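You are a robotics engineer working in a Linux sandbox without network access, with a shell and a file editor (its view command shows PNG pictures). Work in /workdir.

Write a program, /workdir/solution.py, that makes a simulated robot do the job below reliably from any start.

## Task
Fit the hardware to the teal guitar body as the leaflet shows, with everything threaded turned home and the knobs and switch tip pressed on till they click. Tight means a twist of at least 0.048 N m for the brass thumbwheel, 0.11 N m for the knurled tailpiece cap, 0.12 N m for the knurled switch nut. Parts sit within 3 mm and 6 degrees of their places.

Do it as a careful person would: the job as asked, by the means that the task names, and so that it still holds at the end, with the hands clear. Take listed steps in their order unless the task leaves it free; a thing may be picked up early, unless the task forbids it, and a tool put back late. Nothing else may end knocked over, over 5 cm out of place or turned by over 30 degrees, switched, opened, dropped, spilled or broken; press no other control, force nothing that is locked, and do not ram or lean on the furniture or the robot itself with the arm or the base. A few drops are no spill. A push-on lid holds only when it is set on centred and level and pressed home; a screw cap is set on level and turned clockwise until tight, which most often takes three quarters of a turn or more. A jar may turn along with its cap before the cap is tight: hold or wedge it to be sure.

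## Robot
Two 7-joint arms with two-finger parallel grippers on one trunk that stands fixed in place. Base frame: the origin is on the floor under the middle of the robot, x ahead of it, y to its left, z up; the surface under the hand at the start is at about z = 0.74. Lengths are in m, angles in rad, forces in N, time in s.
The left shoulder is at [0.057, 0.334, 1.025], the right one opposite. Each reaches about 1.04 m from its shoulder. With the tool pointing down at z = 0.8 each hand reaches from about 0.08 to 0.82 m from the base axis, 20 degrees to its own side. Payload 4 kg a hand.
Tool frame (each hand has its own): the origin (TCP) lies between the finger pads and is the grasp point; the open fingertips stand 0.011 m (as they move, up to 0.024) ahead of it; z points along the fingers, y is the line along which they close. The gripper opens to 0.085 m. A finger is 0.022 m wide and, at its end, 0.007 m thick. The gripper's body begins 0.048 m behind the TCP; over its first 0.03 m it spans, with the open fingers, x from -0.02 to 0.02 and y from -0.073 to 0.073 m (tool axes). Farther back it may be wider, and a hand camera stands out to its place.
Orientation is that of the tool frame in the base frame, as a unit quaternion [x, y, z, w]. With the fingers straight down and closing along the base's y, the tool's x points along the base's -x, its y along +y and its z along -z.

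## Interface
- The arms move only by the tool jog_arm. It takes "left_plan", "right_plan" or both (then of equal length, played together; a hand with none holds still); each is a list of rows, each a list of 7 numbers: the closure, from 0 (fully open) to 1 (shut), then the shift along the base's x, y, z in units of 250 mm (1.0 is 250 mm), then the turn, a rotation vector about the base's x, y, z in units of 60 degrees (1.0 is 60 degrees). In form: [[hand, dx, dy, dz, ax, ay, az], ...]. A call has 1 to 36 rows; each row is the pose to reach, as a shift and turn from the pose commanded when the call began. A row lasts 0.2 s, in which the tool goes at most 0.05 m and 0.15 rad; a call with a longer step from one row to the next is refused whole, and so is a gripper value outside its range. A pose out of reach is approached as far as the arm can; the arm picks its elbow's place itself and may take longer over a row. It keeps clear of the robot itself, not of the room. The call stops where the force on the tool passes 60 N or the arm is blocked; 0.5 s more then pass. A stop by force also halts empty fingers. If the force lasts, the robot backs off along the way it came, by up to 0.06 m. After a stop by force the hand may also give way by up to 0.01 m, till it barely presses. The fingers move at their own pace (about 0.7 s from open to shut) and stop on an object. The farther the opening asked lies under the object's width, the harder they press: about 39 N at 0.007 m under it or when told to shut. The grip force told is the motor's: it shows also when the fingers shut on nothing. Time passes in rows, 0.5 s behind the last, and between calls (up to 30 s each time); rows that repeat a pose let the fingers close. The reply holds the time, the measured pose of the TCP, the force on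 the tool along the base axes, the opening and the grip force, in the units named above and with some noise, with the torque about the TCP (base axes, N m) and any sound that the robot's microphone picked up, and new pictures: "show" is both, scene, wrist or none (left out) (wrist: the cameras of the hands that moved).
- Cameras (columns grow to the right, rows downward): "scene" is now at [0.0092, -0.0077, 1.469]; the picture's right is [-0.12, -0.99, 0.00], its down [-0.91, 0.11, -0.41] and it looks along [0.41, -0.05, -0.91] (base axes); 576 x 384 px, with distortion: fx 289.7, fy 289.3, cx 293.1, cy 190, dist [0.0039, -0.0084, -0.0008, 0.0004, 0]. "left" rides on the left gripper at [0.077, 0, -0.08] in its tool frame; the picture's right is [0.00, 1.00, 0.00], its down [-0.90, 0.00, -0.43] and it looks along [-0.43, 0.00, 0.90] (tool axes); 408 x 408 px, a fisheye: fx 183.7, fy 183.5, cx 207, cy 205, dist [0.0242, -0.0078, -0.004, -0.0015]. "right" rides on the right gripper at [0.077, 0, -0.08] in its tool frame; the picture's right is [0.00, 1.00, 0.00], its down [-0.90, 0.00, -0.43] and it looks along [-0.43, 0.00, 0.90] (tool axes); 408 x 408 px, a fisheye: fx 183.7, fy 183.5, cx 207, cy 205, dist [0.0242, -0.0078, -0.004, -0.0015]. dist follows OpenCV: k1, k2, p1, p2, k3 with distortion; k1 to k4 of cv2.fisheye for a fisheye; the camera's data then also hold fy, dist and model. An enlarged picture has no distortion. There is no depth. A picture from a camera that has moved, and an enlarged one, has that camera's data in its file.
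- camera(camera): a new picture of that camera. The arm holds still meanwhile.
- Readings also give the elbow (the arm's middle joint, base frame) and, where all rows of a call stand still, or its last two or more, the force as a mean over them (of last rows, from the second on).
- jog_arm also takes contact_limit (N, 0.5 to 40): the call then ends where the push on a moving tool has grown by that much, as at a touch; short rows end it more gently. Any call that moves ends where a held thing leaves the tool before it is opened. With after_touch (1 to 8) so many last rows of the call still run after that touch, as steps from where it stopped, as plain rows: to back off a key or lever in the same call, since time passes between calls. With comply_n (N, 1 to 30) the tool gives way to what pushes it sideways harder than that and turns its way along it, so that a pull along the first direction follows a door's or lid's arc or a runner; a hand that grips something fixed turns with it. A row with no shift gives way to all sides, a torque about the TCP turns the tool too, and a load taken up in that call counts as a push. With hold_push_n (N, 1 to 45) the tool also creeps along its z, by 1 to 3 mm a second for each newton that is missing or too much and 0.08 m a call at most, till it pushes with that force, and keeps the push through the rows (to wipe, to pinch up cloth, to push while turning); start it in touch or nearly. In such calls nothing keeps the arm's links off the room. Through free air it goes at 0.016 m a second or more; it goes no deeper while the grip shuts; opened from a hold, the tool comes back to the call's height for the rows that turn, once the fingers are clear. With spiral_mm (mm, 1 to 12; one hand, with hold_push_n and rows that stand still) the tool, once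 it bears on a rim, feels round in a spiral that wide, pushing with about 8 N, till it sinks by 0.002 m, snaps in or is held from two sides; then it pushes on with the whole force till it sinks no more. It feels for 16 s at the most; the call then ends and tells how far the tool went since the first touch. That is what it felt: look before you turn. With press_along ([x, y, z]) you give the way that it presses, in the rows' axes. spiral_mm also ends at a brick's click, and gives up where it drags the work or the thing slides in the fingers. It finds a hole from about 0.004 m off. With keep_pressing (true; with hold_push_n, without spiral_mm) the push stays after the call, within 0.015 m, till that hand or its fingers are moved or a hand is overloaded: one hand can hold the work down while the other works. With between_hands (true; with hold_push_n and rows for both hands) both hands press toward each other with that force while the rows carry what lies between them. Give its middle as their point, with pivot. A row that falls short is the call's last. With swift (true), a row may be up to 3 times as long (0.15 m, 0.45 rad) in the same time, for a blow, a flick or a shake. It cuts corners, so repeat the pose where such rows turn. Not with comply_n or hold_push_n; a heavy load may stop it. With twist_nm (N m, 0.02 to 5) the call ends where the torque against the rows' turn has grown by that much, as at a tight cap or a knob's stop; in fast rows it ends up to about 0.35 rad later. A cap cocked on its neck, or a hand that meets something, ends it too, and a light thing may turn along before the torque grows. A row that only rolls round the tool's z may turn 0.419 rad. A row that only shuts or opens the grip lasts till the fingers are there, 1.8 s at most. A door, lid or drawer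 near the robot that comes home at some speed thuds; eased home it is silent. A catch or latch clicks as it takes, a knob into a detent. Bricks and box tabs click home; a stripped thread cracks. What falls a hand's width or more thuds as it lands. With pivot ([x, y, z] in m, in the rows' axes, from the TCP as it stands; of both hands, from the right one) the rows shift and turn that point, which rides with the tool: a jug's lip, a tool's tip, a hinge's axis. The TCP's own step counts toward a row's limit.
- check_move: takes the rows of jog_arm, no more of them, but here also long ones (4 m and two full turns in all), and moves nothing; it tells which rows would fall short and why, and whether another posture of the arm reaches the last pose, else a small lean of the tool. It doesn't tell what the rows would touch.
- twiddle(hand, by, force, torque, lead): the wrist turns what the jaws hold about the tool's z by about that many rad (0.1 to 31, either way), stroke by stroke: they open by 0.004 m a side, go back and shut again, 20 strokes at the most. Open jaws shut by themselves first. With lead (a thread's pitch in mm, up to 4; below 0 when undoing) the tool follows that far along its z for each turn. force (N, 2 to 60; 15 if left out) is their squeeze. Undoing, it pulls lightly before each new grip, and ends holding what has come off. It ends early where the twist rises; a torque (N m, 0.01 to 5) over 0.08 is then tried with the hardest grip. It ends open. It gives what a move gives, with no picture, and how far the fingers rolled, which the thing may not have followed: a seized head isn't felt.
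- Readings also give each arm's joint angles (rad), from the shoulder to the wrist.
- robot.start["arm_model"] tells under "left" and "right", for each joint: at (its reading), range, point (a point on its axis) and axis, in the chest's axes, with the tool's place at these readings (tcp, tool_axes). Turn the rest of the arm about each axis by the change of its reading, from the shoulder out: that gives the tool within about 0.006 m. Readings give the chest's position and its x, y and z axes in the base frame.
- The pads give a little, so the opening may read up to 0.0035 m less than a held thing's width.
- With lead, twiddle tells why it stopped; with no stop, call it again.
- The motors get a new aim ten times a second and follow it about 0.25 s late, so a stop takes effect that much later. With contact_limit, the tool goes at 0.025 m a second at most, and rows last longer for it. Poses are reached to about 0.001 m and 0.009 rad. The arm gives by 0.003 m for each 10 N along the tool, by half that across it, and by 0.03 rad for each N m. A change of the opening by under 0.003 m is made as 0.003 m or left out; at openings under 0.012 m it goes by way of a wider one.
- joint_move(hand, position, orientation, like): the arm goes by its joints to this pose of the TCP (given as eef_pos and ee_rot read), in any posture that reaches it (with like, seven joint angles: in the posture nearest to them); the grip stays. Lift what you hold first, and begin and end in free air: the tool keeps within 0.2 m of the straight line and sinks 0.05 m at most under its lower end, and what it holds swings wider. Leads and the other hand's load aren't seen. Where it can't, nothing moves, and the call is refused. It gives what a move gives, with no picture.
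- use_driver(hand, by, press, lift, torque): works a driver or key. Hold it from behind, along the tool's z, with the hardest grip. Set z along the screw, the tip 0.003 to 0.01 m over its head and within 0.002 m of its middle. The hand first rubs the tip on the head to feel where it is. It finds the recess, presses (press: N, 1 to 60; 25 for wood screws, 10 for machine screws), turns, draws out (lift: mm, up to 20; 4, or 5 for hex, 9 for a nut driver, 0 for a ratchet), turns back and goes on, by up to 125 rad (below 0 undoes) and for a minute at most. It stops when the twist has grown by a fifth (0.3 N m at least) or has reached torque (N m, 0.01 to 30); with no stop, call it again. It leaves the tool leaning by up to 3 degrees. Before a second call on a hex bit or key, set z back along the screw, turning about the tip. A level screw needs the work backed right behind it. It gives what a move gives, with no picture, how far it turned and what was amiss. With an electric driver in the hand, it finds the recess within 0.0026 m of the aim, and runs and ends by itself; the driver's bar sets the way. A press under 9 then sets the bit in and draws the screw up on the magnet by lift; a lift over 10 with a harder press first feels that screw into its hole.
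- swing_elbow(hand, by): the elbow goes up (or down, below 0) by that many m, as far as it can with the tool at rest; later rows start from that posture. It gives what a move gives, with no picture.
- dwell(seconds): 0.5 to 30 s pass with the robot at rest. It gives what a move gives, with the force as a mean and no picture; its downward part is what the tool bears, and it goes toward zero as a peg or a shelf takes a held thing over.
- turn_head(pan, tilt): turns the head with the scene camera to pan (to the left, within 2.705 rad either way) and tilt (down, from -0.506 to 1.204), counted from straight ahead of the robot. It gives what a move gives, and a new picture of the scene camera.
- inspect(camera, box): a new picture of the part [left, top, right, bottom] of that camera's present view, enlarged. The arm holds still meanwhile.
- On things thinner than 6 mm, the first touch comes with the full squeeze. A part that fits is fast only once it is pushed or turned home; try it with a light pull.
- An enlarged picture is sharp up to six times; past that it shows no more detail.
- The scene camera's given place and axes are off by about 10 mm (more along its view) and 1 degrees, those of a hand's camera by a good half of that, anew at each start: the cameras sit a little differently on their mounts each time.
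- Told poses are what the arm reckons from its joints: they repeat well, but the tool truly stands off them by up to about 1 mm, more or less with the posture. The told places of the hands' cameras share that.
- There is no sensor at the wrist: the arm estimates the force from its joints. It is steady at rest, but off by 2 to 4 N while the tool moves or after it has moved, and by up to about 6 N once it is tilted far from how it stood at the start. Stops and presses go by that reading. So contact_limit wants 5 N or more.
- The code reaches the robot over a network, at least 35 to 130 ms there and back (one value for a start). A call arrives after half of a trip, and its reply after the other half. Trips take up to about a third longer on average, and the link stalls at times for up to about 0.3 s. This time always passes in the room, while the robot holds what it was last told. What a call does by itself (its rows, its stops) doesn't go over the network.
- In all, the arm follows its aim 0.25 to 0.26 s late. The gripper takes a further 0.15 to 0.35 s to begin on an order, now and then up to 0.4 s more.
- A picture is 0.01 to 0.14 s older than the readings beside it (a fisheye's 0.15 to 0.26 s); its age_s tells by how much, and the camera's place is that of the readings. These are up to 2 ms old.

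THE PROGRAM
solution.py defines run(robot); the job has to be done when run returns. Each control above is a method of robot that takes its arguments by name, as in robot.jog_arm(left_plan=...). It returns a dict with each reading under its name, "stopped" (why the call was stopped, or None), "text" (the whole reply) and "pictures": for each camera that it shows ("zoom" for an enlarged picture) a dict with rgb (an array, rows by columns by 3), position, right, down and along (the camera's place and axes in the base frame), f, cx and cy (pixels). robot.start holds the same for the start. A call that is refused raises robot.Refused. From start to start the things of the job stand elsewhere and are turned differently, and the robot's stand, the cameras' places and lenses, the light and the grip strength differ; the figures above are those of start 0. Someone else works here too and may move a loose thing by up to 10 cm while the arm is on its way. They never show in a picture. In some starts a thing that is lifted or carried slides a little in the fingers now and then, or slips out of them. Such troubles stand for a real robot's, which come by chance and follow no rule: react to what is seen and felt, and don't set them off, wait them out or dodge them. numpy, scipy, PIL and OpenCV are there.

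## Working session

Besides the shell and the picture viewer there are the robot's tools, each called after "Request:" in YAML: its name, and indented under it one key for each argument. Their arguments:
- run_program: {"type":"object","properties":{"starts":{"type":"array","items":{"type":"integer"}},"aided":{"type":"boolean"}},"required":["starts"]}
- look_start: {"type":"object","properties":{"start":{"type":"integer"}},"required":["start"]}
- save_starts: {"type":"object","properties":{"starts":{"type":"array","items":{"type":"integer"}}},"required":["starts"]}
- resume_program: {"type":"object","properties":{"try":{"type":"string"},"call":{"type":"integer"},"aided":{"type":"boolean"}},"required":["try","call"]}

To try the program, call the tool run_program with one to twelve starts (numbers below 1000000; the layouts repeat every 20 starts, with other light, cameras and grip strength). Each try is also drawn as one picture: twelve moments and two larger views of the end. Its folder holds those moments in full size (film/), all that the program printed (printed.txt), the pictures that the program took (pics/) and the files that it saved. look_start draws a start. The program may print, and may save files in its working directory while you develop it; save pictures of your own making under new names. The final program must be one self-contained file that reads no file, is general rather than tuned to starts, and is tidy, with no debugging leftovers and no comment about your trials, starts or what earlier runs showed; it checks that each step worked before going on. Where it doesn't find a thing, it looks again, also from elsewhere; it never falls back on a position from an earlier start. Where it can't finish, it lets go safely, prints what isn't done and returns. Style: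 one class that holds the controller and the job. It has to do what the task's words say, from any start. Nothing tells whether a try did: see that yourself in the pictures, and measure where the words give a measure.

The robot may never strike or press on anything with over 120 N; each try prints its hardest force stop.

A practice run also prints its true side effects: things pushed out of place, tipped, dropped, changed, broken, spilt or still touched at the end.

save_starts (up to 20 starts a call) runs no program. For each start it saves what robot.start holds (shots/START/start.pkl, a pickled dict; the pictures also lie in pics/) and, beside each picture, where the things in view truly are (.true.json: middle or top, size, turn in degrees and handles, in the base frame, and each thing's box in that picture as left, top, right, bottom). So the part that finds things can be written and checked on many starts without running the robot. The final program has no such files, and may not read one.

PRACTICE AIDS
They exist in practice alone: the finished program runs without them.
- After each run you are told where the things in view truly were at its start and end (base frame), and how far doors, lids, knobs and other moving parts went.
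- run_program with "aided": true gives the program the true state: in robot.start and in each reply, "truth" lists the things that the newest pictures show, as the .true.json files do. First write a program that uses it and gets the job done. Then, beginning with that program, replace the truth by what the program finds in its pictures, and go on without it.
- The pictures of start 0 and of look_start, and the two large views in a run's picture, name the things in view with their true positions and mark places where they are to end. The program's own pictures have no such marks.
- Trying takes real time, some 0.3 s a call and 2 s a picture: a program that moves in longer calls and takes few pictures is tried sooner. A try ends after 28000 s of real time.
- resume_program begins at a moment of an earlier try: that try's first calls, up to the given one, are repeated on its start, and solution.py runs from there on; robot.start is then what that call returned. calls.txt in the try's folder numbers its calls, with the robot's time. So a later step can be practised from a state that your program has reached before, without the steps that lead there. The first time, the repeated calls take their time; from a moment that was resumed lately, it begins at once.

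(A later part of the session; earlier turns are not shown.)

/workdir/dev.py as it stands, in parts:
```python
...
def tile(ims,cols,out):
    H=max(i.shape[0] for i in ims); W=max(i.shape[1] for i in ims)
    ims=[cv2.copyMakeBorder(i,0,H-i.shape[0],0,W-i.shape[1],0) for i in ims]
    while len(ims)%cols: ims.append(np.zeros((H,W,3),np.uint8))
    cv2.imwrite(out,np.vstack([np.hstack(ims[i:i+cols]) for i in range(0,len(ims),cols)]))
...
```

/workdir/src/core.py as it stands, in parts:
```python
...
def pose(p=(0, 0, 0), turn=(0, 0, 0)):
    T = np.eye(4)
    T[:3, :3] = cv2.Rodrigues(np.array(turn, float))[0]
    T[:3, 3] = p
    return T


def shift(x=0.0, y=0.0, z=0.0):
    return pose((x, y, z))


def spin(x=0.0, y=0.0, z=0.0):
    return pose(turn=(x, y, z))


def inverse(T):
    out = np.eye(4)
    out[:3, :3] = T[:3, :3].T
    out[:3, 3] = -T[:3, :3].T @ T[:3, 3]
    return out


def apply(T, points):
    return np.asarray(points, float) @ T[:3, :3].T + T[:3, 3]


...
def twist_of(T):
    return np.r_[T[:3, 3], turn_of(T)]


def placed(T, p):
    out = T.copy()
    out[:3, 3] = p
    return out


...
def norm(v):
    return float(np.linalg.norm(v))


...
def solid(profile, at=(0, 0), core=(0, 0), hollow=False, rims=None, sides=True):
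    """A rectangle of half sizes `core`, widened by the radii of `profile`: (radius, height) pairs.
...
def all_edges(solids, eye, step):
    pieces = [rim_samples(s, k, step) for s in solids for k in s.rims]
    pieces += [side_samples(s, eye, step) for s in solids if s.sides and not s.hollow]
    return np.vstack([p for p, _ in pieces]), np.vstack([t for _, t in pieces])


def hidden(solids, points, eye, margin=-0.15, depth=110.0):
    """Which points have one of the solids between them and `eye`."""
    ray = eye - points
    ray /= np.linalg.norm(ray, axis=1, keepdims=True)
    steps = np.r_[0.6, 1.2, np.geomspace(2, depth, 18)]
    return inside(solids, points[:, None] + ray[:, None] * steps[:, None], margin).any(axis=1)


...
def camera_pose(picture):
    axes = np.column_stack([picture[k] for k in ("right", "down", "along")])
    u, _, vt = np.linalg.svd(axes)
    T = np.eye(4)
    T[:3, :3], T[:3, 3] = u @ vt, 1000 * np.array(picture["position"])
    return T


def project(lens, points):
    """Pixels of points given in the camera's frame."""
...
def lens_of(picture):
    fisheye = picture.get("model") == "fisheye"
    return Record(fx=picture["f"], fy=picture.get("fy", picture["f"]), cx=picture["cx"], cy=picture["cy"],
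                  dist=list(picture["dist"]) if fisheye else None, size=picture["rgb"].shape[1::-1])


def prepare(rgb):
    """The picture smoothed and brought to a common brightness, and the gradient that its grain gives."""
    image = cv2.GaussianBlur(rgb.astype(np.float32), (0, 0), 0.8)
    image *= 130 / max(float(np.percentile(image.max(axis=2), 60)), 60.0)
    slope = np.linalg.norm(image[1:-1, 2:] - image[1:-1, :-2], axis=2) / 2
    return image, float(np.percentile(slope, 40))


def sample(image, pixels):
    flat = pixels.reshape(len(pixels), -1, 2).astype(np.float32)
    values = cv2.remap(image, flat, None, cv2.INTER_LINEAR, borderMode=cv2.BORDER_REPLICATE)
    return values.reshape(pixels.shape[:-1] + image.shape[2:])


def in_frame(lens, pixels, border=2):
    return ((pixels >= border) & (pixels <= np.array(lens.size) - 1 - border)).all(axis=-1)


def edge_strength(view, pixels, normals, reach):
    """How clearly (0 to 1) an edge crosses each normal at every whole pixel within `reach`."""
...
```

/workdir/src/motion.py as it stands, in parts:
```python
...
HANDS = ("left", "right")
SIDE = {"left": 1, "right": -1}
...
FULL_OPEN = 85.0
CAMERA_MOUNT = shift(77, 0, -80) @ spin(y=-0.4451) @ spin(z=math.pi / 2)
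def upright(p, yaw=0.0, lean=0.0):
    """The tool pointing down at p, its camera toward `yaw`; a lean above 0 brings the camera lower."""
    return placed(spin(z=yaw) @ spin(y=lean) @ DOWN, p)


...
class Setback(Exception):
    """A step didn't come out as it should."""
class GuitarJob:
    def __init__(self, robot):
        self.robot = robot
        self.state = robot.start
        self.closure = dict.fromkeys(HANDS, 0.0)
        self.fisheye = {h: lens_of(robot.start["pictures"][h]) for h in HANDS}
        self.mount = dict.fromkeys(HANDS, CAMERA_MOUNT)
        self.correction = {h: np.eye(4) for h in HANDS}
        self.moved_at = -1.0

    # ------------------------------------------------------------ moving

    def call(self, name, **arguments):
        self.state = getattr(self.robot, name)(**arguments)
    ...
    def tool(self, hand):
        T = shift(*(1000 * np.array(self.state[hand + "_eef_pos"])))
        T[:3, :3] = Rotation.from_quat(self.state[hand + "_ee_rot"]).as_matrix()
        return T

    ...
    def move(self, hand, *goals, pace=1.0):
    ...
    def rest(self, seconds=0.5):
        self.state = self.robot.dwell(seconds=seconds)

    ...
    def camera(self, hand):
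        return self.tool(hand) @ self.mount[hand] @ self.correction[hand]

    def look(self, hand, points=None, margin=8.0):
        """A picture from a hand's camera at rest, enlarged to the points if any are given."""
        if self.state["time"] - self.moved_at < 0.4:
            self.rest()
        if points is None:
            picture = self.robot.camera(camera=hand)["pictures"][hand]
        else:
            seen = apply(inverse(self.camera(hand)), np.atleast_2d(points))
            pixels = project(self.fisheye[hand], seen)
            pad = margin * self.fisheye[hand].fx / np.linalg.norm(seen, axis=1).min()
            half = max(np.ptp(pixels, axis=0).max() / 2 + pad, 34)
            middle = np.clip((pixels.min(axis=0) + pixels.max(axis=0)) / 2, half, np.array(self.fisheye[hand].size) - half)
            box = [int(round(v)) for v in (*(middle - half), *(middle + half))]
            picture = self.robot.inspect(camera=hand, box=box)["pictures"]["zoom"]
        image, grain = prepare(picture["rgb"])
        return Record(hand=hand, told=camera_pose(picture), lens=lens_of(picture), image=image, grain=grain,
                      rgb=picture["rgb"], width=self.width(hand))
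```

View /workdir/pics/a.png

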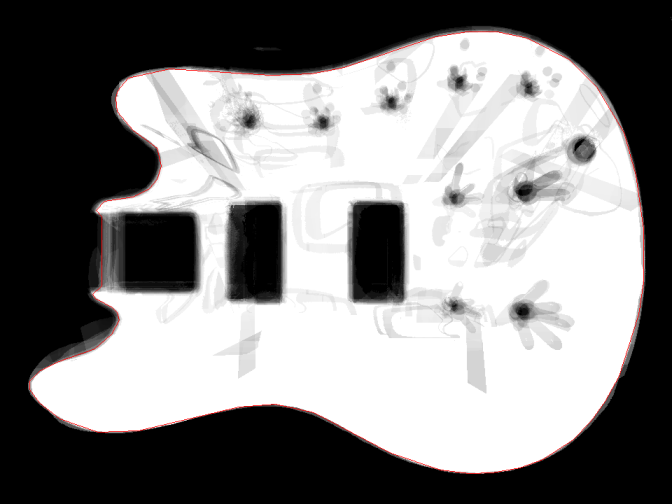

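```bash
cd /workdir
cat > src/shapes.py <<'E'
# ---------------------------------------------------------------- what the things look like (mm)

def block(a, b, corner, z0, z1, **options):
    return solid([(corner, z0), (corner, z1)], core=(a - corner, b - corner), **options)


def drum(r, z0, z1, **options):
    return solid([(r, z0), (r, z1)], **options)


def pin(r, z0, z1, at):
    return solid([(r, z0), (r, z1 - 1), (r - 1, z1)], at=at, rims=[1, 2])


def poles(r, z):
    return [drum(r, z - 0.1, z, at=(10.2 * i - 25.5, y), rims=[1], sides=False) for i in range(6) for y in (9.5, -9.5)]


def kind(name, hand, solids, half, height, tone, rests, flips=False):
    """A sort of part: z is its way up, x its length; `flips` if it is the same upside down."""
    return Record(name=name, hand=hand, solids=solids, half=half, height=height, tone=tone, rests=rests,
                  flips=flips, round=half[0] == half[1])


KNOB = [solid([(11.5, 0), (11.1, 14.2), (9.6, 16.4)], rims=[0, 1]), drum(5.7, 16.4, 16.7, rims=[1], sides=False),
        drum(3.1, 0, 12, hollow=True, rims=[0])]
PAD = kind("foam pad", "right", [block(32.9, 16.8, 0.5, 0, 11.8)], (33, 17), 12, "grey", (0, 11), flips=True)
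SILVER = kind("silver pickup", "right", [block(34.7, 18.8, 3, 0, 27.5)] + poles(2.45, 27.7), (35, 19), 28, "metal", (0, 10))
BLACK = kind("black pickup", "right", [block(34.9, 18.9, 3, 0, 24.1)]
             + [block(34.9, 9.15, 9.15, 24.1, 27.3, at=(0, y), rims=[1]) for y in (9.5, -9.5)] + poles(2.35, 27.8),
             (35, 19), 28, "black", (0, 10))
RING = kind("pickup ring", "right", [block(43.8, 23.3, 3, 0, 8.9), block(35.7, 19.7, 2, 0, 8.9, hollow=True)],
            (44, 23.5), 9, "cream", (0, 9), flips=True)
WHEEL = kind("thumbwheel", "left", [drum(8.8, 0, 5), drum(2.65, 0, 5, hollow=True)], (9, 9), 5, "brass", (0,), flips=True)
BRIDGE = kind("saddle bridge", "left", [block(43.8, 6.75, 0.3, 0, 8.8)]
              + [drum(3.15, 0, 8.8, at=(x, 0), hollow=True) for x in (37, -37)], (44, 7), 12, "metal", (0, 9, 90))
BAR = kind("tailpiece", "left", [block(50.7, 8.85, 0.3, 0, 13.7)]
           + [drum(4.6, 0, 13.7, at=(x, 0), hollow=True) for x in (41, -41)], (51, 9), 14, "metal", (0, 8, 90), flips=True)
CAP = kind("tailpiece cap", "left", [drum(7.85, 0, 13.8), drum(4.1, 0, 10, hollow=True, rims=[0])], (8, 8), 14, "metal",
           (0, 35, 90, 180))
JACK = kind("jack plate", "left", [drum(9.5, 0, 18, rims=[0]), drum(15.95, 18, 19.9, rims=[0, 1]),
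                                   drum(7.5, 19.9, 23.1, rims=[1]), drum(4.55, 23.1, 25.6, rims=[1]),
                                   drum(3.15, 10, 25.6, hollow=True, rims=[1])], (16, 16), 25.6, "metal", (0, 25, 71))
WASHER = kind("switch washer", "right", [drum(15, 0, 2), drum(6.4, 0, 2, hollow=True)], (15, 15), 2, "cream", (0,), flips=True)
NUT = kind("switch nut", "right", [drum(9.7, 0, 6), drum(6.3, 0, 6, hollow=True)], (10, 10), 6, "metal", (0,), flips=True)
AMBER = kind("amber knob", "left", KNOB, (11.5, 11.5), 16.7, "amber", (0, 30, 90, 180))
VOLUME = kind("black knob", "left", KNOB, (11.5, 11.5), 16.7, "black", (0, 30, 90, 180))
TIP = kind("switch tip", "right", [solid([(4, 0), (4.95, 4), (4.95, 14), (3.8, 17)], rims=[0, 1, 2, 3]),
                                   drum(2.1, 0, 10, hollow=True, rims=[0])], (5, 5), 17, "cream", (0, 90, 180))

# The body's frame lies in its face: x across, y toward the tail.
BODY_HEIGHT = 43.0
CAVITY_DEPTH = 28.0
BRIDGE_CAVITY, NECK_CAVITY = (0, 29.3), (0, -56.7)
POSTS, STUDS = [(37, 81.3), (-37, 81.3)], [(41, 129.3), (-41, 129.3)]
POTS = [(-114, 133.3), (-118, 85.3), (-104, 38.3), (-90, -8.7)]
SWITCH, JACK_HOLE = (-92, -60.7), (-72, 173.3)
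FITTINGS = (
    [s for at in POSTS for s in (drum(5.2, 0, 2.5, at=at, rims=[1], sides=False), pin(2.45, 2.5, 19, at))]
    + [s for at in STUDS for s in (drum(7, 0, 3, at=at, rims=[1], sides=False), pin(3.95, 3, 25, at))]
    + [s for at in POTS for s in (drum(5.5, 0, 2, at=at, rims=[], sides=False), pin(2.95, 2, 16, at))]
    + [solid([(5.95, 0), (5.95, 7.2), (5.3, 7.9)], at=SWITCH, rims=[0, 2]), drum(3.4, 7.9, 13.4, at=SWITCH, rims=[1]),
       pin(1.95, 13.4, 26, SWITCH)])
RECESSES = (
    [block(36, 20, 3, -CAVITY_DEPTH, 0, at=at, hollow=True, rims=[1]) for at in (BRIDGE_CAVITY, NECK_CAVITY)]
    + [block(28, 37, 3, -15.7, 0, at=(0, -135), hollow=True, rims=[]),
       drum(10.3, -25, 0, at=JACK_HOLE, hollow=True, rims=[1])]
    + [drum(2.1, -15.8, -15.7, at=(x, y), hollow=True, rims=[1]) for x in (18, -18) for y in (-110.7, -152.7)])
BODY = [block(110, 190, 1, -BODY_HEIGHT, 0, rims=[], sides=False)] + RECESSES + FITTINGS
OUTLINE = np.array([
    (-86, 206), (-118, 186), (-138, 166), (-153, 136), (-158, 105), (-154, 71), (-132, 6), (-126, -48), (-131, -119),
    (-124, -148), (-112, -158), (-100, -156), (-74, -128), (-62, -125), (-48, -131), (-40, -146), (-34, -171), (33, -172),
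    (43, -156), (58, -160), (69, -172), (78, -200), (92, -219), (108, -212), (119, -198), (128, -170), (128, -142),
    (110, -70), (108, -44), (114, -16), (144, 39), (156, 74), (158, 112), (148, 148), (120, 182), (88, 204), (44, 216),
    (0, 220), (-55, 214)], float)

BOARD_HEIGHT = 8.0
BOARD = [block(160, 100, 0.5, 0, BOARD_HEIGHT, rims=[1], sides=False)]
LEAFLET = [block(148.5, 210, 0.5, -3, 0, at=(148.5, 0), rims=[1], sides=False)]
LEAFLET_LEAN = spin(y=-math.pi / 3)


def tip_reach(width):
    """How far the fingertips stand ahead of the TCP."""
    return math.sqrt(59.2 ** 2 - (width / 2 - 4.9) ** 2) - 33.4


def gripper_boxes(width):
    """The hand as boxes in the tool's frame: their low and high corners."""
    y, z = width / 2, tip_reach(width)
    half = [((-11, y, z - 37.5), (11, y + 6.7, z)), ((-7, y + 6, z - 38), (7, y + 11, z - 3)),
            ((-7, y + 6, z - 38), (7, y + 15, z - 9)), ((-14, y + 1, z - 60), (14, y + 19, z - 36)),
            ((-20, y + 1, -60), (20, y + 33, z - 42)), ((-20, 0, -90), (20, max(y + 33, 64), -48))]
    boxes = half + [((lo[0], -hi[1], lo[2]), (hi[0], -lo[1], hi[2])) for lo, hi in half]
    return np.array(boxes + [((-40, -44, -200), (40, 44, -80))], float)


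def finger_edges(width):
    """Points and tangents on the edges of the pads that a hand's own camera sees."""
    tip = tip_reach(width)
    back, lines = tip - 37.5, []
    for side in (1, -1):
        face, seam, outer = (side * (width / 2 + y) for y in (0.05, 1.65, 6.65))
        lines += [((11, seam, back), (11, seam, tip - 5), 14), ((11, outer, back), (11, outer, tip - 5), 14),
                  ((-11, face, back), (-11, face, tip - 5), 14), ((11, face, back), (11, outer, back), 6),
                  ((-6, face, tip), (6, face, tip), 8), ((9.6, face, tip - 1.4), (9.6, outer, tip - 1.4), 6),
                  ((-11, face, back), (-11, seam, back), 2), ((11, face, back), (-11, face, back), 8)]
    points = np.vstack([a + np.outer((np.arange(n) + 0.5) / n, np.subtract(b, a)) for a, b, n in lines])
    tangents = np.vstack([np.tile(np.subtract(b, a) / norm(np.subtract(b, a)), (n, 1)) for a, b, n in lines])
    return points, tangents


E
cat > src/fit.py <<'E'


# ---------------------------------------------------------------- fitting models to pictures
#
# A sighting holds a view, edge samples of a model, and the chain of poses that carries the samples into the
# camera's frame. A link of the chain is a fixed pose or the name of one that is sought.

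def chained(chain, sought):
    T = np.eye(4)
    for link in chain:
        T = T @ (sought[link] if isinstance(link, str) else link)
    return T


def behind_boxes(boxes, eye, points):
    ray = points - eye
    ray = np.where(np.abs(ray) < 1e-9, 1e-9, ray)[:, None]
    a, b = (boxes[:, 0] - eye) / ray, (boxes[:, 1] - eye) / ray
    enter, leave = np.minimum(a, b).max(axis=2), np.maximum(a, b).min(axis=2)
    return ((enter < leave) & (enter < 0.995) & (leave > 0)).any(axis=1)


def image_edges(view, M, points, tangents):
    """The samples in the camera's frame, their pixels, the edges' normals there, and which of them can be used."""
    seen = apply(M, points)
    pixels = project(view.lens, seen)
    run = project(view.lens, seen + 0.1 * tangents @ M[:3, :3].T) - pixels
    length = np.linalg.norm(run, axis=1)
    usable = in_frame(view.lens, pixels, 4) & (seen[:, 2] > 20)
    usable &= length > 0.03 * view.lens.fx / np.linalg.norm(seen, axis=1)
    return seen, pixels, run[:, ::-1] * (1, -1) / np.maximum(length, 1e-9)[:, None], usable


def edge_terms(sighting, M, reach):
    """For each usable sample: where it is, how its pixel follows it, how far off its edge lies, and a weight."""
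    view = sighting.view
    seen, pixels, normals, usable = image_edges(view, M, sighting.points, sighting.tangents)
    if usable.sum() < 3:
        return None
    seen, pixels, normals = seen[usable], pixels[usable], normals[usable]
    slope = np.column_stack([((project(view.lens, seen + d) - pixels) * normals).sum(axis=1) / 0.01 for d in 0.01 * np.eye(3)])
    scale = np.linalg.norm(slope, axis=1)
    span = np.maximum(reach * scale, 1.5)
    strength, offset = edge_strength(view, pixels, normals, int(min(np.median(span), 40)) + 1)
    best = np.arange(len(seen)), (strength ** 2 * np.exp(-0.5 * (offset / (0.6 * span[:, None])) ** 2)).argmax(axis=1)
    miss, strength = offset[best], strength[best]
    return Record(seen=seen, slope=slope, miss=miss, usable=usable,
                  weight=strength ** 2 / (1 + (miss / (0.35 * span)) ** 2) ** 2,
                  support=np.minimum(1.25 * strength, 1) * np.exp(-0.5 * (miss / np.maximum(0.4 * scale, 1.0)) ** 2))


def adjust(sightings, sought, priors, reaches):
    """Moves the sought poses till the models' edges lie on those in the pictures, looking less far each round.

    `priors` gives for each of them a pose and its spread along and about that pose's own axes.
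    """
    sought = dict(sought)
    column = {name: slice(6 * i, 6 * i + 6) for i, name in enumerate(priors)}
    for reach in reaches:
        A, b = np.zeros((6 * len(priors),) * 2), np.zeros(6 * len(priors))
        for name, (centre, spread) in priors.items():
            stiffness = np.diag(1 / np.square(spread)) if np.ndim(spread) == 1 else spread
            A[column[name], column[name]] += stiffness
            b[column[name]] += stiffness @ twist_of(inverse(sought[name]) @ centre)
        for s in sightings:
            terms = edge_terms(s, chained(s.chain, sought), reach)
            if terms is None:
                continue
            J = np.zeros((len(terms.miss), len(b)))
            for i, link in enumerate(s.chain):
                if isinstance(link, str) and link in column:
                    M = chained(s.chain[:i + 1], sought)
                    slope = terms.slope @ M[:3, :3]
                    J[:, column[link]] = np.c_[slope, np.cross(apply(inverse(M), terms.seen), slope)]
            weight = terms.weight / max(1.0, reach ** 2)
            A += J.T @ (J * weight[:, None])
            b += J.T @ (weight * terms.miss)
        step = np.linalg.solve(A, b)
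        for name in priors:
            sought[name] = sought[name] @ pose(step[column[name]][:3], step[column[name]][3:])
    return sought


def support(sightings, sought):
    """The share of the models' edges that the pictures bear out."""
    terms = [edge_terms(s, chained(s.chain, sought), 0.6) for s in sightings]
    found = [t.support for t in terms if t is not None]
    return float(np.concatenate(found).sum() / max(sum(map(len, found)), 20)) if found else 0.0


def edge_field(view, angle, tolerance):
    """How strongly each pixel has an edge with its normal at `angle` within `tolerance` pixels."""
    if not hasattr(view, "field"):
        gx, gy = (cv2.Sobel(view.image, cv2.CV_32F, *d) / 8 for d in ((1, 0), (0, 1)))
        c, s = (cv2.GaussianBlur(v.sum(axis=2), (0, 0), 1.0) for v in (gx * gx - gy * gy, 2 * gx * gy))
        power = np.hypot(c, s) + 1e-6
        level = np.sqrt(power)
        ridge = level > 0.8 * cv2.dilate(level, np.ones((3, 3), np.uint8))
        clear = np.maximum(level - 0.8 * view.grain - 0.5, 0) * ridge
        view.field = c / power, s / power, clear / (clear + 1.5 + view.grain)
    c, s, clear = view.field
    field = clear * np.clip(2.2 * (c * math.cos(2 * angle) + s * math.sin(2 * angle)) - 1.0, 0, 1)
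    size = 2 * max(int(round(tolerance)), 1) + 1
    field = cv2.dilate(field.astype(np.float32), cv2.getStructuringElement(cv2.MORPH_ELLIPSE, (size, size)))
    return cv2.blur(field, (size // 2 * 2 - 1,) * 2)


def best_move(sightings, sought, name, turns, shifts, tolerance):
    """Tries every turn with every shift on one sought pose, in its own axes, and gives the best."""
    scores = np.zeros((len(turns), len(shifts)))
    for s in sightings:
        distance = np.linalg.norm(apply(chained(s.chain, sought), s.points), axis=1).mean() if len(s.points) else 1e9
        fields = np.stack([edge_field(s.view, k * math.pi / 8, tolerance * s.view.lens.fx / distance) for k in range(8)])
        lead = chained(s.chain[:s.chain.index(name) + 1] if isinstance(s.chain[0], str) and s.chain[0] == name else
                       s.chain[:[isinstance(k, str) and k == name for k in s.chain].index(True) + 1], sought)
        for i, turn in enumerate(turns):
            M = chained(s.chain, {**sought, name: sought[name] @ turn})
            seen, _, normals, _ = image_edges(s.view, M, s.points, s.tangents)
            bins = np.round(np.arctan2(normals[:, 1], normals[:, 0]) * 8 / math.pi).astype(int) % 8
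            pixels = project(s.view.lens, (seen + (shifts @ lead[:3, :3].T)[:, None]).astype(np.float32))
            u, v = np.clip(np.round(pixels), 0, np.array(s.view.lens.size) - 1).astype(int).transpose(2, 0, 1)
            scores[i] += (fields[bins, v, u] * in_frame(s.view.lens, pixels)).sum(axis=1)
    i, j = np.unravel_index(scores.argmax(), scores.shape)
    return sought[name] @ shift(*shifts[j]) @ turns[i]


def lattice(x, y, z, step):
    axes = [step * np.arange(-int(n / step), int(n / step) + 1) for n in (x, y, z)]
    return np.stack(np.meshgrid(*axes), axis=-1).reshape(-1, 3)


E
python3 - <<'E'
import re
s=open('/workdir/src/fit.py').read()
a=s.index("        lead = chained(s.chain[:s.chain.index"); b=s.index("        for i, turn in enumerate(turns):")
s=s[:a]+"        lead = chained(s.chain[:[link is name for link in s.chain].index(True) + 1], sought)\n"+s[b:]
s=s.replace("[link is name for link in s.chain]","[isinstance(link, str) and link == name for link in s.chain]")
open('/workdir/src/fit.py','w').write(s)
E
cat > src/see.py <<'E'

    def sight(self, view, solids, T, chain=("thing",), step=1.5, others=()):
        """The edges of solids at pose T that this view can show, as a sighting of the poses in `chain`."""
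        camera = view.told @ inverse(self.correction[view.hand])
        eye = apply(inverse(T), camera[:3, 3])
        points, tangents = all_edges(solids, eye, step)
        keep = in_frame(view.lens, project(view.lens, apply(inverse(camera) @ T, points)), -30)
        points, tangents = points[keep], tangents[keep]
        keep = ~hidden(solids, points, eye)
        for other, at in others:
            M = inverse(at) @ T
            keep &= ~hidden(other, apply(M, points), apply(M, eye), margin=0.3)
        M = inverse(view.tool) @ T
        keep &= ~behind_boxes(gripper_boxes(view.width), apply(M, eye), apply(M, points))
        return Record(view=view, points=points[keep], tangents=tangents[keep], chain=[inverse(camera), *chain])

    def station(self, hand, eye, yaw=0.0, lean=0.0):
        """The tool's pose that puts the hand's camera at `eye`."""
        T = upright((0, 0, 0), yaw, lean)
        return placed(T, np.array(eye, float) - apply(T, CAMERA_MOUNT[:3, 3]))

    def glimpse_body(self, view):
        """Lays the body's outline over what is teal in a wide picture: its pose and how well it fits."""
        cell, camera = 4.0, view.told @ inverse(self.correction[view.hand])
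        x, y = np.meshgrid(np.arange(100, 1000, cell), np.arange(-600, 600, cell), indexing="ij")
        pixels = project(view.lens, apply(inverse(camera), np.dstack([x, y, np.full(x.shape, self.table + 38)])))
        r, g, b = (sample(view.image, pixels) + 3).transpose(2, 0, 1)
        teal = np.clip((g / r - 1.15) / 0.25, 0, 1) * (b < 1.2 * g) * in_frame(view.lens, pixels)
        best = 0.0, None
        for yaw in np.radians(np.arange(0, 360, 3)):
            corners = apply(spin(z=yaw), np.c_[OUTLINE, 0 * OUTLINE[:, 0]])[:, 1::-1] / cell + 65
            shape = cv2.fillPoly(np.zeros((131, 131), np.float32), [np.int32(corners * 16)], 1.0, shift=4)
            template = (2 * shape - cv2.dilate(shape, np.ones((11, 11), np.uint8))) / shape.sum()
            match = cv2.filter2D(teal.astype(np.float32), -1, template, borderType=cv2.BORDER_CONSTANT)
            i = np.unravel_index(match.argmax(), match.shape)
            if match[i] > best[0]:
                best = match[i], shift(x[i], y[i], self.table + BODY_HEIGHT) @ spin(z=yaw)
        return best

    def find_body(self, hand):
        for eye in ((480, 40, 1150), (420, 200, 1180), (420, -120, 1180), (620, 40, 1180)):
            self.move(hand, self.station(hand, eye))
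            share, T = self.glimpse_body(self.look(hand))
            if share > 0.55:
                self.body = T
                return
        raise Setback("the guitar body wasn't found")

    def calibrate(self, hand):
        """Finds how the camera truly sits on the hand, from its own fingers and from the body's fittings."""
        fingers, views = [], []
        stops = (((55, -60, 230), 0.0, 85), ((110, 110, 290), 0.0, 50), ((-20, 50, 200), -0.9 * SIDE[hand], 16))
        for i, (eye, yaw, width) in enumerate(stops):
            self.closure[hand] = 1 - width / FULL_OPEN
            self.move(hand, self.station(hand, apply(self.body, eye), yaw))
            self.rest(1.0)
            points, tangents = finger_edges(self.width(hand))
            view = self.look(hand, apply(self.tool(hand), points), 12)
            fingers.append(Record(view=view, points=points, tangents=tangents, chain=["camera", inverse(CAMERA_MOUNT)]))
            for x, y, half in ((0, -105, 72), (-40, 5, 72), (-45, 122, 82)):
                views.append((self.look(hand, apply(self.body, (x, y, 0)), half), f"stop {i}"))
        priors = {"camera": (np.eye(4), [8] * 3 + [0.012] * 3)}
        found = {"camera": best_move(fingers, {"camera": np.eye(4)}, "camera", [np.eye(4)], lattice(15, 15, 18, 1.5), 1.0)}
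        found = adjust(fingers, found, priors, (2, 1.5, 1, 0.7, 0.5))
        self.correction[hand] = found["camera"]

        def sightings():
            seen = [self.sight(view, BODY, found["body"], step=2.0) for view, _ in views]
            for s, (view, stop) in zip(seen, views):
                s.chain = ["camera", inverse(view.told), stop, "body"]
            return seen

        found.update({stop: np.eye(4) for _, stop in views}, body=self.body)
        turns = [spin(z=a) for a in np.radians(np.arange(-4.5, 4.6, 1.5))]
        found["body"] = best_move(sightings(), found, "body", turns, lattice(15, 15, 6, 3.0), 2.0)
        priors["body"] = (found["body"], [5, 5, 5, 1e-4, 1e-4, 0.05])
        found = adjust(fingers + sightings(), found, priors, (5, 4, 3, 2, 2, 1.5))
        priors.update({stop: (np.eye(4), [0.1] * 3 + [1e-6] * 3) for _, stop in views})
        self.correction[hand] = found["camera"]
        seen = sightings()
        found = adjust(fingers + seen, found, priors, (1.5, 1, 0.7, 0.5, 0.5))
        self.note("calibrated", hand, twist_of(found["camera"]) * [1, 1, 1, 200, 200, 200], twist_of(found["body"]), support(fingers, found), support(seen, found), [found[f"stop {i}"][:3, 3] for i in range(3)])
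        if min(support(fingers, found), support(seen, found)) < 0.35:
            raise Setback(f"the {hand} camera couldn't be calibrated")
        self.correction[hand], self.body = found["camera"], found["body"]
        self.table = self.body[2, 3] - BODY_HEIGHT

    def survey(self, hand, low, high, height=340.0, tile=175.0):
        """Enlarged pictures of a rectangle of the bench from three places above it."""
        low, high = np.array(low, float), np.array(high, float)
        counts = np.ceil((high - low) / tile - 0.05).astype(int)
        size, views = (high - low) / counts, []
        for dx, dy in ((-35, -85), (-35, 85), (75, 0)):
            self.move(hand, self.station(hand, (*((low + high) / 2 + (dx, dy)), self.table + height)))
            for cell in np.ndindex(*counts):
                corners = [(*(low + size * np.add(cell, c)), self.table + 12) for c in np.ndindex(2, 2)]
                views.append(self.look(hand, corners, 3))
        return views

    def park(self, hand):
        self.move(hand, upright((380, self.body[1, 3] * 0.5 + SIDE[hand] * 440, self.table + 280)))
E
python3 - <<'E'
s=open('/workdir/src/motion.py').read()
s=s.replace("        self.moved_at = -1.0\n","        self.moved_at = -1.0\n        self.bias = {h: np.zeros(3) for h in HANDS}\n        self.table = 740.0\n        self.body = shift(470, 40, self.table + BODY_HEIGHT)\n")
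s=s.replace("""        T = shift(*(1000 * np.array(self.state[hand + "_eef_pos"])))""","""        T = shift(*(1000 * np.array(self.state[hand + "_eef_pos"]) + self.bias[hand]))""")
s=s.replace("        self.mount = dict.fromkeys(HANDS, CAMERA_MOUNT)\n","")
s=s.replace("self.tool(hand) @ self.mount[hand] @ self.correction[hand]","self.tool(hand) @ CAMERA_MOUNT @ inverse(self.correction[hand])")
a=s.index("        image, grain = prepare(")
s=s[:a]+'''        image, grain = prepare(picture["rgb"])
        told = camera_pose(picture)
        tool = told @ inverse(CAMERA_MOUNT)
        self.bias[hand] += tool[:3, 3] - self.tool(hand)[:3, 3]
        return Record(hand=hand, told=told, tool=tool, width=self.width(hand), lens=lens_of(picture),
                      rgb=picture["rgb"], image=image, grain=grain)

    def note(self, *words):
        pass
'''
open('/workdir/src/motion.py','w').write(s)
E
cat > devtail.py <<'E'


import pickle, time
np.set_printoptions(precision=2, suppress=True, linewidth=220)
LOG = open('log.txt', 'w') if __name__ != 'offline' else None
def pack(v): return {k: (vars(x) if k == 'lens' else x) for k, x in vars(v).items() if k not in ('image', 'field')}
def _note(self, *words):
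    text = ' '.join(f'{w:.2f}' if isinstance(w, float) else str(w) for w in words)
    print(f"[{self.state['time']:.0f}s]", text, file=LOG, flush=True)
GuitarJob.note = _note
E
cat > exp2.py <<'E'
def run(robot):
    j=GuitarJob(robot); t0=time.time()
    j.park('right'); j.find_body('left'); j.note('glimpse',twist_of(j.body))
    j.calibrate('left'); c=j.body[:2,3]; out={}
    j.closure['left']=0
    out['left']=j.survey('left',c+(-210,195),c+(300,525)); j.park('left')
    j.calibrate('right'); j.closure['right']=0
    out['right']=j.survey('right',c+(-210,-560),c+(300,-215))
    j.move('right',j.station('right',(c[0]+40,c[1],1120)))
    out['wide']=[j.look('right'), j.look('right',[(c[0]+x,c[1]+y,740+z) for x,z in((190,0),(330,200)) for y in(-250,250)])]
    pickle.dump(dict(views={k:[pack(v) for v in x] for k,x in out.items()},correction=j.correction,body=j.body,table=j.table),open('survey.pkl','wb'))
    j.note('real',time.time()-t0)
E
cat > build.sh <<'E'
#!/bin/bash
# build.sh [extra files appended after devtail]
cd /workdir
F="src/core.py src/shapes.py src/fit.py"; for f in find motion see grasp job; do [ -f src/$f.py ] && F="$F src/$f.py"; done
if [ "$1" = final ]; then cat $F src/end.py > solution.py; else cat $F devtail.py "$@" > solution.py; fi
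cat $F > /tmp/lib_solution.py
python3 -m py_compile solution.py
E
chmod +x build.sh; printf '\n\n' >> src/core.py; ./build.sh exp2.py
```

```text
(no output)
```

Request:
run_program:
  starts: [0,1,2,4]

```text
start 0: the program ran to its end; ended at 77 s after 95 calls; force stops 0; side effects: none; picture: runs/009_start0/film.png
truly, at the start (base frame, m): teal guitar body middle [0.465, -0.015, 0.774], turned -90.0 degrees; grey foam pad middle [0.405, -0.308, 0.754], turned 0.0 degrees; silver neck pickup middle [0.486, -0.323, 0.762], turned 0.0 degrees; cream pickup ring middle [0.61, -0.304, 0.752], turned 163.0 degrees; grey foam pad middle [0.386, -0.475, 0.751], turned 126.0 degrees; black bridge pickup middle [0.483, -0.492, 0.754], turned 99.0 degrees; cream pickup ring middle [0.589, -0.452, 0.752], turned -140.0 degrees; saddle bridge middle [0.505, 0.36, 0.754], turned 0.0 degrees; tailpiece bar middle [0.607, 0.379, 0.755], turned 92.0 degrees; round jack plate middle [0.599, 0.271, 0.761], turned 66.0 degrees; cream switch washer middle [0.335, -0.29, 0.756], turned 180.0 degrees; brass thumbwheel middle [0.43, 0.405, 0.757], turned 180.0 degrees; knurled tailpiece cap middle [0.488, 0.234, 0.755], turned -131.0 degrees; brass thumbwheel middle [0.43, 0.355, 0.757], turned 180.0 degrees; knurled tailpiece cap middle [0.474, 0.301, 0.755], turned -26.0 degrees; black volume knob middle [0.556, 0.439, 0.753], turned -9.0 degrees
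truly, at the end (base frame, m): teal guitar body middle [0.465, -0.015, 0.774], turned -90.0 degrees; grey foam pad middle [0.405, -0.308, 0.754], turned 0.0 degrees; silver neck pickup middle [0.486, -0.323, 0.762], turned 0.0 degrees; cream pickup ring middle [0.61, -0.304, 0.752], turned 163.0 degrees; grey foam pad middle [0.386, -0.475, 0.751], turned 126.0 degrees; black bridge pickup middle [0.483, -0.492, 0.754], turned 99.0 degrees; cream pickup ring middle [0.589, -0.452, 0.752], turned -140.0 degrees; saddle bridge middle [0.505, 0.36, 0.754], turned 0.0 degrees; tailpiece bar middle [0.607, 0.379, 0.755], turned 92.0 degrees; round jack plate middle [0.599, 0.271, 0.761], turned 66.0 degrees; cream switch washer middle [0.335, -0.29, 0.756], turned 180.0 degrees; brass thumbwheel middle [0.43, 0.405, 0.757], turned 180.0 degrees; knurled tailpiece cap middle [0.488, 0.234, 0.755], turned -131.0 degrees; brass thumbwheel middle [0.43, 0.355, 0.757], turned 180.0 degrees; knurled tailpiece cap middle [0.474, 0.301, 0.755], turned -26.0 degrees; black volume knob middle [0.556, 0.439, 0.753], turned -9.0 degrees

start 1: the program ran to its end; ended at 74 s after 95 calls; force stops 0; side effects: none; picture: runs/009_start1/film.png
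truly, at the start (base frame, m): teal guitar body middle [0.465, 0.142, 0.774], turned -89.0 degrees; grey foam pad middle [0.405, -0.158, 0.754], turned 0.0 degrees; silver neck pickup middle [0.49, -0.158, 0.762], turned 0.0 degrees; cream pickup ring middle [0.578, -0.155, 0.752], turned 0.0 degrees; grey foam pad middle [0.343, -0.309, 0.754], turned 110.0 degrees; black bridge pickup middle [0.49, -0.262, 0.762], turned 0.0 degrees; cream pickup ring middle [0.577, -0.279, 0.752], turned 35.0 degrees; saddle bridge middle [0.505, 0.51, 0.754], turned 0.0 degrees; tailpiece bar middle [0.607, 0.487, 0.755], turned 177.0 degrees; round jack plate middle [0.683, 0.432, 0.753], turned 134.0 degrees; cream switch washer middle [0.335, -0.14, 0.756], turned -180.0 degrees; brass thumbwheel middle [0.43, 0.555, 0.757], turned 180.0 degrees; knurled tailpiece cap middle [0.405, 0.447, 0.755], turned -144.0 degrees; brass thumbwheel middle [0.43, 0.505, 0.757], turned -180.0 degrees; knurled tailpiece cap middle [0.48, 0.438, 0.755], turned 177.0 degrees; black volume knob middle [0.396, 0.577, 0.756], turned -2.0 degrees
truly, at the end (base frame, m): teal guitar body middle [0.465, 0.142, 0.774], turned -89.0 degrees; grey foam pad middle [0.405, -0.158, 0.754], turned 0.0 degrees; silver neck pickup middle [0.49, -0.158, 0.762], turned 0.0 degrees; cream pickup ring middle [0.578, -0.155, 0.752], turned 0.0 degrees; grey foam pad middle [0.343, -0.309, 0.754], turned 110.0 degrees; black bridge pickup middle [0.49, -0.262, 0.762], turned 0.0 degrees; cream pickup ring middle [0.577, -0.279, 0.752], turned 35.0 degrees; saddle bridge middle [0.505, 0.51, 0.754], turned 0.0 degrees; tailpiece bar middle [0.607, 0.487, 0.755], turned 177.0 degrees; round jack plate middle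 [0.683, 0.432, 0.753], turned 134.0 degrees; cream switch washer middle [0.335, -0.14, 0.756], turned -180.0 degrees; brass thumbwheel middle [0.43, 0.555, 0.757], turned 180.0 degrees; knurled tailpiece cap middle [0.405, 0.447, 0.755], turned -144.0 degrees; brass thumbwheel middle [0.43, 0.505, 0.757], turned -180.0 degrees; knurled tailpiece cap middle [0.48, 0.438, 0.755], turned 177.0 degrees; black volume knob middle [0.396, 0.577, 0.756], turned -2.0 degrees

start 2: the program ran to its end; ended at 70 s after 95 calls; force stops 0; side effects: none; picture: runs/009_start2/film.png
truly, at the start (base frame, m): teal guitar body middle [0.515, -0.015, 0.774], turned -90.0 degrees; grey foam pad middle [0.456, -0.309, 0.754], turned 2.0 degrees; silver neck pickup middle [0.541, -0.271, 0.762], turned 87.0 degrees; cream pickup ring middle [0.659, -0.312, 0.752], turned 170.0 degrees; grey foam pad middle [0.427, -0.407, 0.754], turned 166.0 degrees; black bridge pickup middle [0.58, -0.502, 0.754], turned 13.0 degrees; cream pickup ring middle [0.682, -0.459, 0.75], turned -87.0 degrees; saddle bridge middle [0.551, 0.359, 0.754], turned -3.0 degrees; tailpiece bar middle [0.637, 0.409, 0.755], turned -30.0 degrees; round jack plate middle [0.617, 0.254, 0.761], turned 65.0 degrees; cream switch washer middle [0.386, -0.294, 0.756], turned -178.0 degrees; brass thumbwheel middle [0.479, 0.408, 0.757], turned 177.0 degrees; knurled tailpiece cap middle [0.499, 0.306, 0.755], turned 132.0 degrees; brass thumbwheel middle [0.476, 0.358, 0.757], turned 177.0 degrees; knurled tailpiece cap middle [0.494, 0.225, 0.748], turned 176.0 degrees; black volume knob middle [0.428, 0.428, 0.756], turned -43.0 degrees
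truly, at the end (base frame, m): teal guitar body middle [0.515, -0.015, 0.774], turned -90.0 degrees; grey foam pad middle [0.456, -0.309, 0.754], turned 2.0 degrees; silver neck pickup middle [0.541, -0.271, 0.762], turned 87.0 degrees; cream pickup ring middle [0.659, -0.312, 0.752], turned 170.0 degrees; grey foam pad middle [0.427, -0.407, 0.754], turned 166.0 degrees; black bridge pickup middle [0.58, -0.502, 0.754], turned 13.0 degrees; cream pickup ring middle [0.682, -0.459, 0.75], turned -87.0 degrees; saddle bridge middle [0.551, 0.359, 0.754], turned -3.0 degrees; tailpiece bar middle [0.637, 0.409, 0.755], turned -30.0 degrees; round jack plate middle [0.617, 0.254, 0.761], turned 65.0 degrees; cream switch washer middle [0.386, -0.294, 0.756], turned -178.0 degrees; brass thumbwheel middle [0.479, 0.408, 0.757], turned 177.0 degrees; knurled tailpiece cap middle [0.499, 0.306, 0.755], turned 132.0 degrees; brass thumbwheel middle [0.476, 0.358, 0.757], turned 177.0 degrees; knurled tailpiece cap middle [0.494, 0.225, 0.748], turned 176.0 degrees; black volume knob middle [0.428, 0.428, 0.756], turned -43.0 degrees

start 4: the program ran to its end; ended at 72 s after 95 calls; force stops 0; side effects: none; picture: runs/009_start4/film.png
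truly, at the start (base frame, m): teal guitar body middle [0.455, 0.076, 0.774], turned -89.0 degrees; grey foam pad middle [0.405, -0.208, 0.754], turned 0.0 degrees; silver neck pickup middle [0.49, -0.208, 0.762], turned 0.0 degrees; cream pickup ring middle [0.578, -0.205, 0.752], turned 0.0 degrees; grey foam pad middle [0.322, -0.373, 0.752], turned -22.0 degrees; black bridge pickup middle [0.498, -0.347, 0.762], turned -111.0 degrees; cream pickup ring middle [0.624, -0.316, 0.752], turned 17.0 degrees; saddle bridge middle [0.494, 0.475, 0.754], turned -30.0 degrees; tailpiece bar middle [0.597, 0.487, 0.755], turned -166.0 degrees; round jack plate middle [0.634, 0.353, 0.753], turned 74.0 degrees; cream switch washer middle [0.335, -0.19, 0.756], turned 180.0 degrees; brass thumbwheel middle [0.43, 0.505, 0.757], turned 180.0 degrees; knurled tailpiece cap middle [0.503, 0.316, 0.748], turned 8.0 degrees; brass thumbwheel middle [0.43, 0.455, 0.757], turned 180.0 degrees; knurled tailpiece cap middle [0.39, 0.373, 0.755], turned -36.0 degrees; black volume knob middle [0.35, 0.508, 0.756], turned 180.0 degrees
truly, at the end (base frame, m): teal guitar body middle [0.455, 0.076, 0.774], turned -89.0 degrees; grey foam pad middle [0.405, -0.208, 0.754], turned 0.0 degrees; silver neck pickup middle [0.49, -0.208, 0.762], turned 0.0 degrees; cream pickup ring middle [0.578, -0.205, 0.752], turned 0.0 degrees; grey foam pad middle [0.322, -0.373, 0.752], turned -22.0 degrees; black bridge pickup middle [0.498, -0.347, 0.762], turned -111.0 degrees; cream pickup ring middle [0.624, -0.316, 0.752], turned 17.0 degrees; saddle bridge middle [0.494, 0.475, 0.754], turned -30.0 degrees; tailpiece bar middle [0.597, 0.487, 0.755], turned -166.0 degrees; round jack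 plate middle [0.634, 0.353, 0.753], turned 74.0 degrees; cream switch washer middle [0.335, -0.19, 0.756], turned 180.0 degrees; brass thumbwheel middle [0.43, 0.505, 0.757], turned 180.0 degrees; knurled tailpiece cap middle [0.503, 0.316, 0.748], turned 8.0 degrees; brass thumbwheel middle [0.43, 0.455, 0.757], turned 180.0 degrees; knurled tailpiece cap middle [0.39, 0.373, 0.755], turned -36.0 degrees; black volume knob middle [0.35, 0.508, 0.756], turned 180.0 degrees
```

```bash
cd /workdir; ls runs | tail -4; for d in $(ls -d runs/* | tail -4); do cat $d/log.txt; done
```

```text
009_start0
009_start1
009_start2
009_start4
[14s] glimpse [468. -16. 783.   0.   0.   0.]
[26s] calibrated left [ 4.4  -0.49  2.4   1.2  -0.52  0.38] [464.92 -13.12 782.35   0.     0.     0.  ] 0.90 0.83 [array([ 0.02,  0.02, -0.03]), array([ 0.05, -0.07, -0.02]), array([-0.07,  0.05,  0.06])]
[56s] calibrated right [-5.41 -2.86 -6.47 -0.22 -0.17  1.87] [464.4  -14.24 782.57   0.     0.     0.  ] 0.93 0.86 [array([ 0.04, -0.05, -0.06]), array([-0.02, -0.06,  0.08]), array([-0.02,  0.11, -0.01])]
[77s] real 89.06
[13s] glimpse [468.   152.   783.     0.     0.     0.05]
[25s] calibrated left [ 2.94  0.06 -6.73 -0.71 -2.87 -1.51] [466.58 142.82 782.67   0.     0.     0.02] 0.87 0.80 [array([-0.02,  0.08, -0.02]), array([ 0.02, -0.01,  0.04]), array([-0.  , -0.08, -0.02])]
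[54s] calibrated right [-0.8  -5.09 -0.83 -1.02 -1.34 -0.08] [465.99 143.63 783.1   -0.     0.     0.02] 0.90 0.84 [array([ 0.05,  0.04, -0.03]), array([ 0.05, -0.  ,  0.01]), array([-0.09, -0.04,  0.02])]
[74s] real 84.04
[13s] glimpse [516.  -8. 783.   0.   0.   0.]
[25s] calibrated left [-3.61  0.87 -0.51  0.7  -0.16 -0.31] [514.4  -14.18 783.    -0.    -0.    -0.  ] 0.92 0.83 [array([-0.03,  0.27,  0.04]), array([-0.01, -0.11,  0.05]), array([ 0.04, -0.16, -0.09])]
[52s] calibrated right [ 2.03  0.17 10.15  0.34 -1.02 -0.37] [514.39 -14.65 783.11   0.     0.     0.  ] 0.91 0.84 [array([ 0.04, -0.18,  0.  ]), array([-0.  ,  0.05,  0.09]), array([-0.04,  0.13, -0.09])]
[70s] real 87.57
[13s] glimpse [452.  72. 783.   0.   0.   0.]
[24s] calibrated left [ 3.5  -3.36 -3.34 -3.03  0.33 -0.85] [455.17  75.33 783.31  -0.    -0.     0.01] 0.91 0.83 [array([-0.01,  0.17, -0.15]), array([-0.2 , -0.08,  0.08]), array([ 0.21, -0.1 ,  0.08])]
[52s] calibrated right [-1.67  2.03 -0.13  0.45  0.53  0.18] [455.26  76.67 783.15  -0.    -0.     0.01] 0.89 0.85 [array([ 0.03, -0.04, -0.01]), array([-0.01, -0.05,  0.02]), array([-0.03,  0.1 , -0.  ])]
[72s] real 83.79
```

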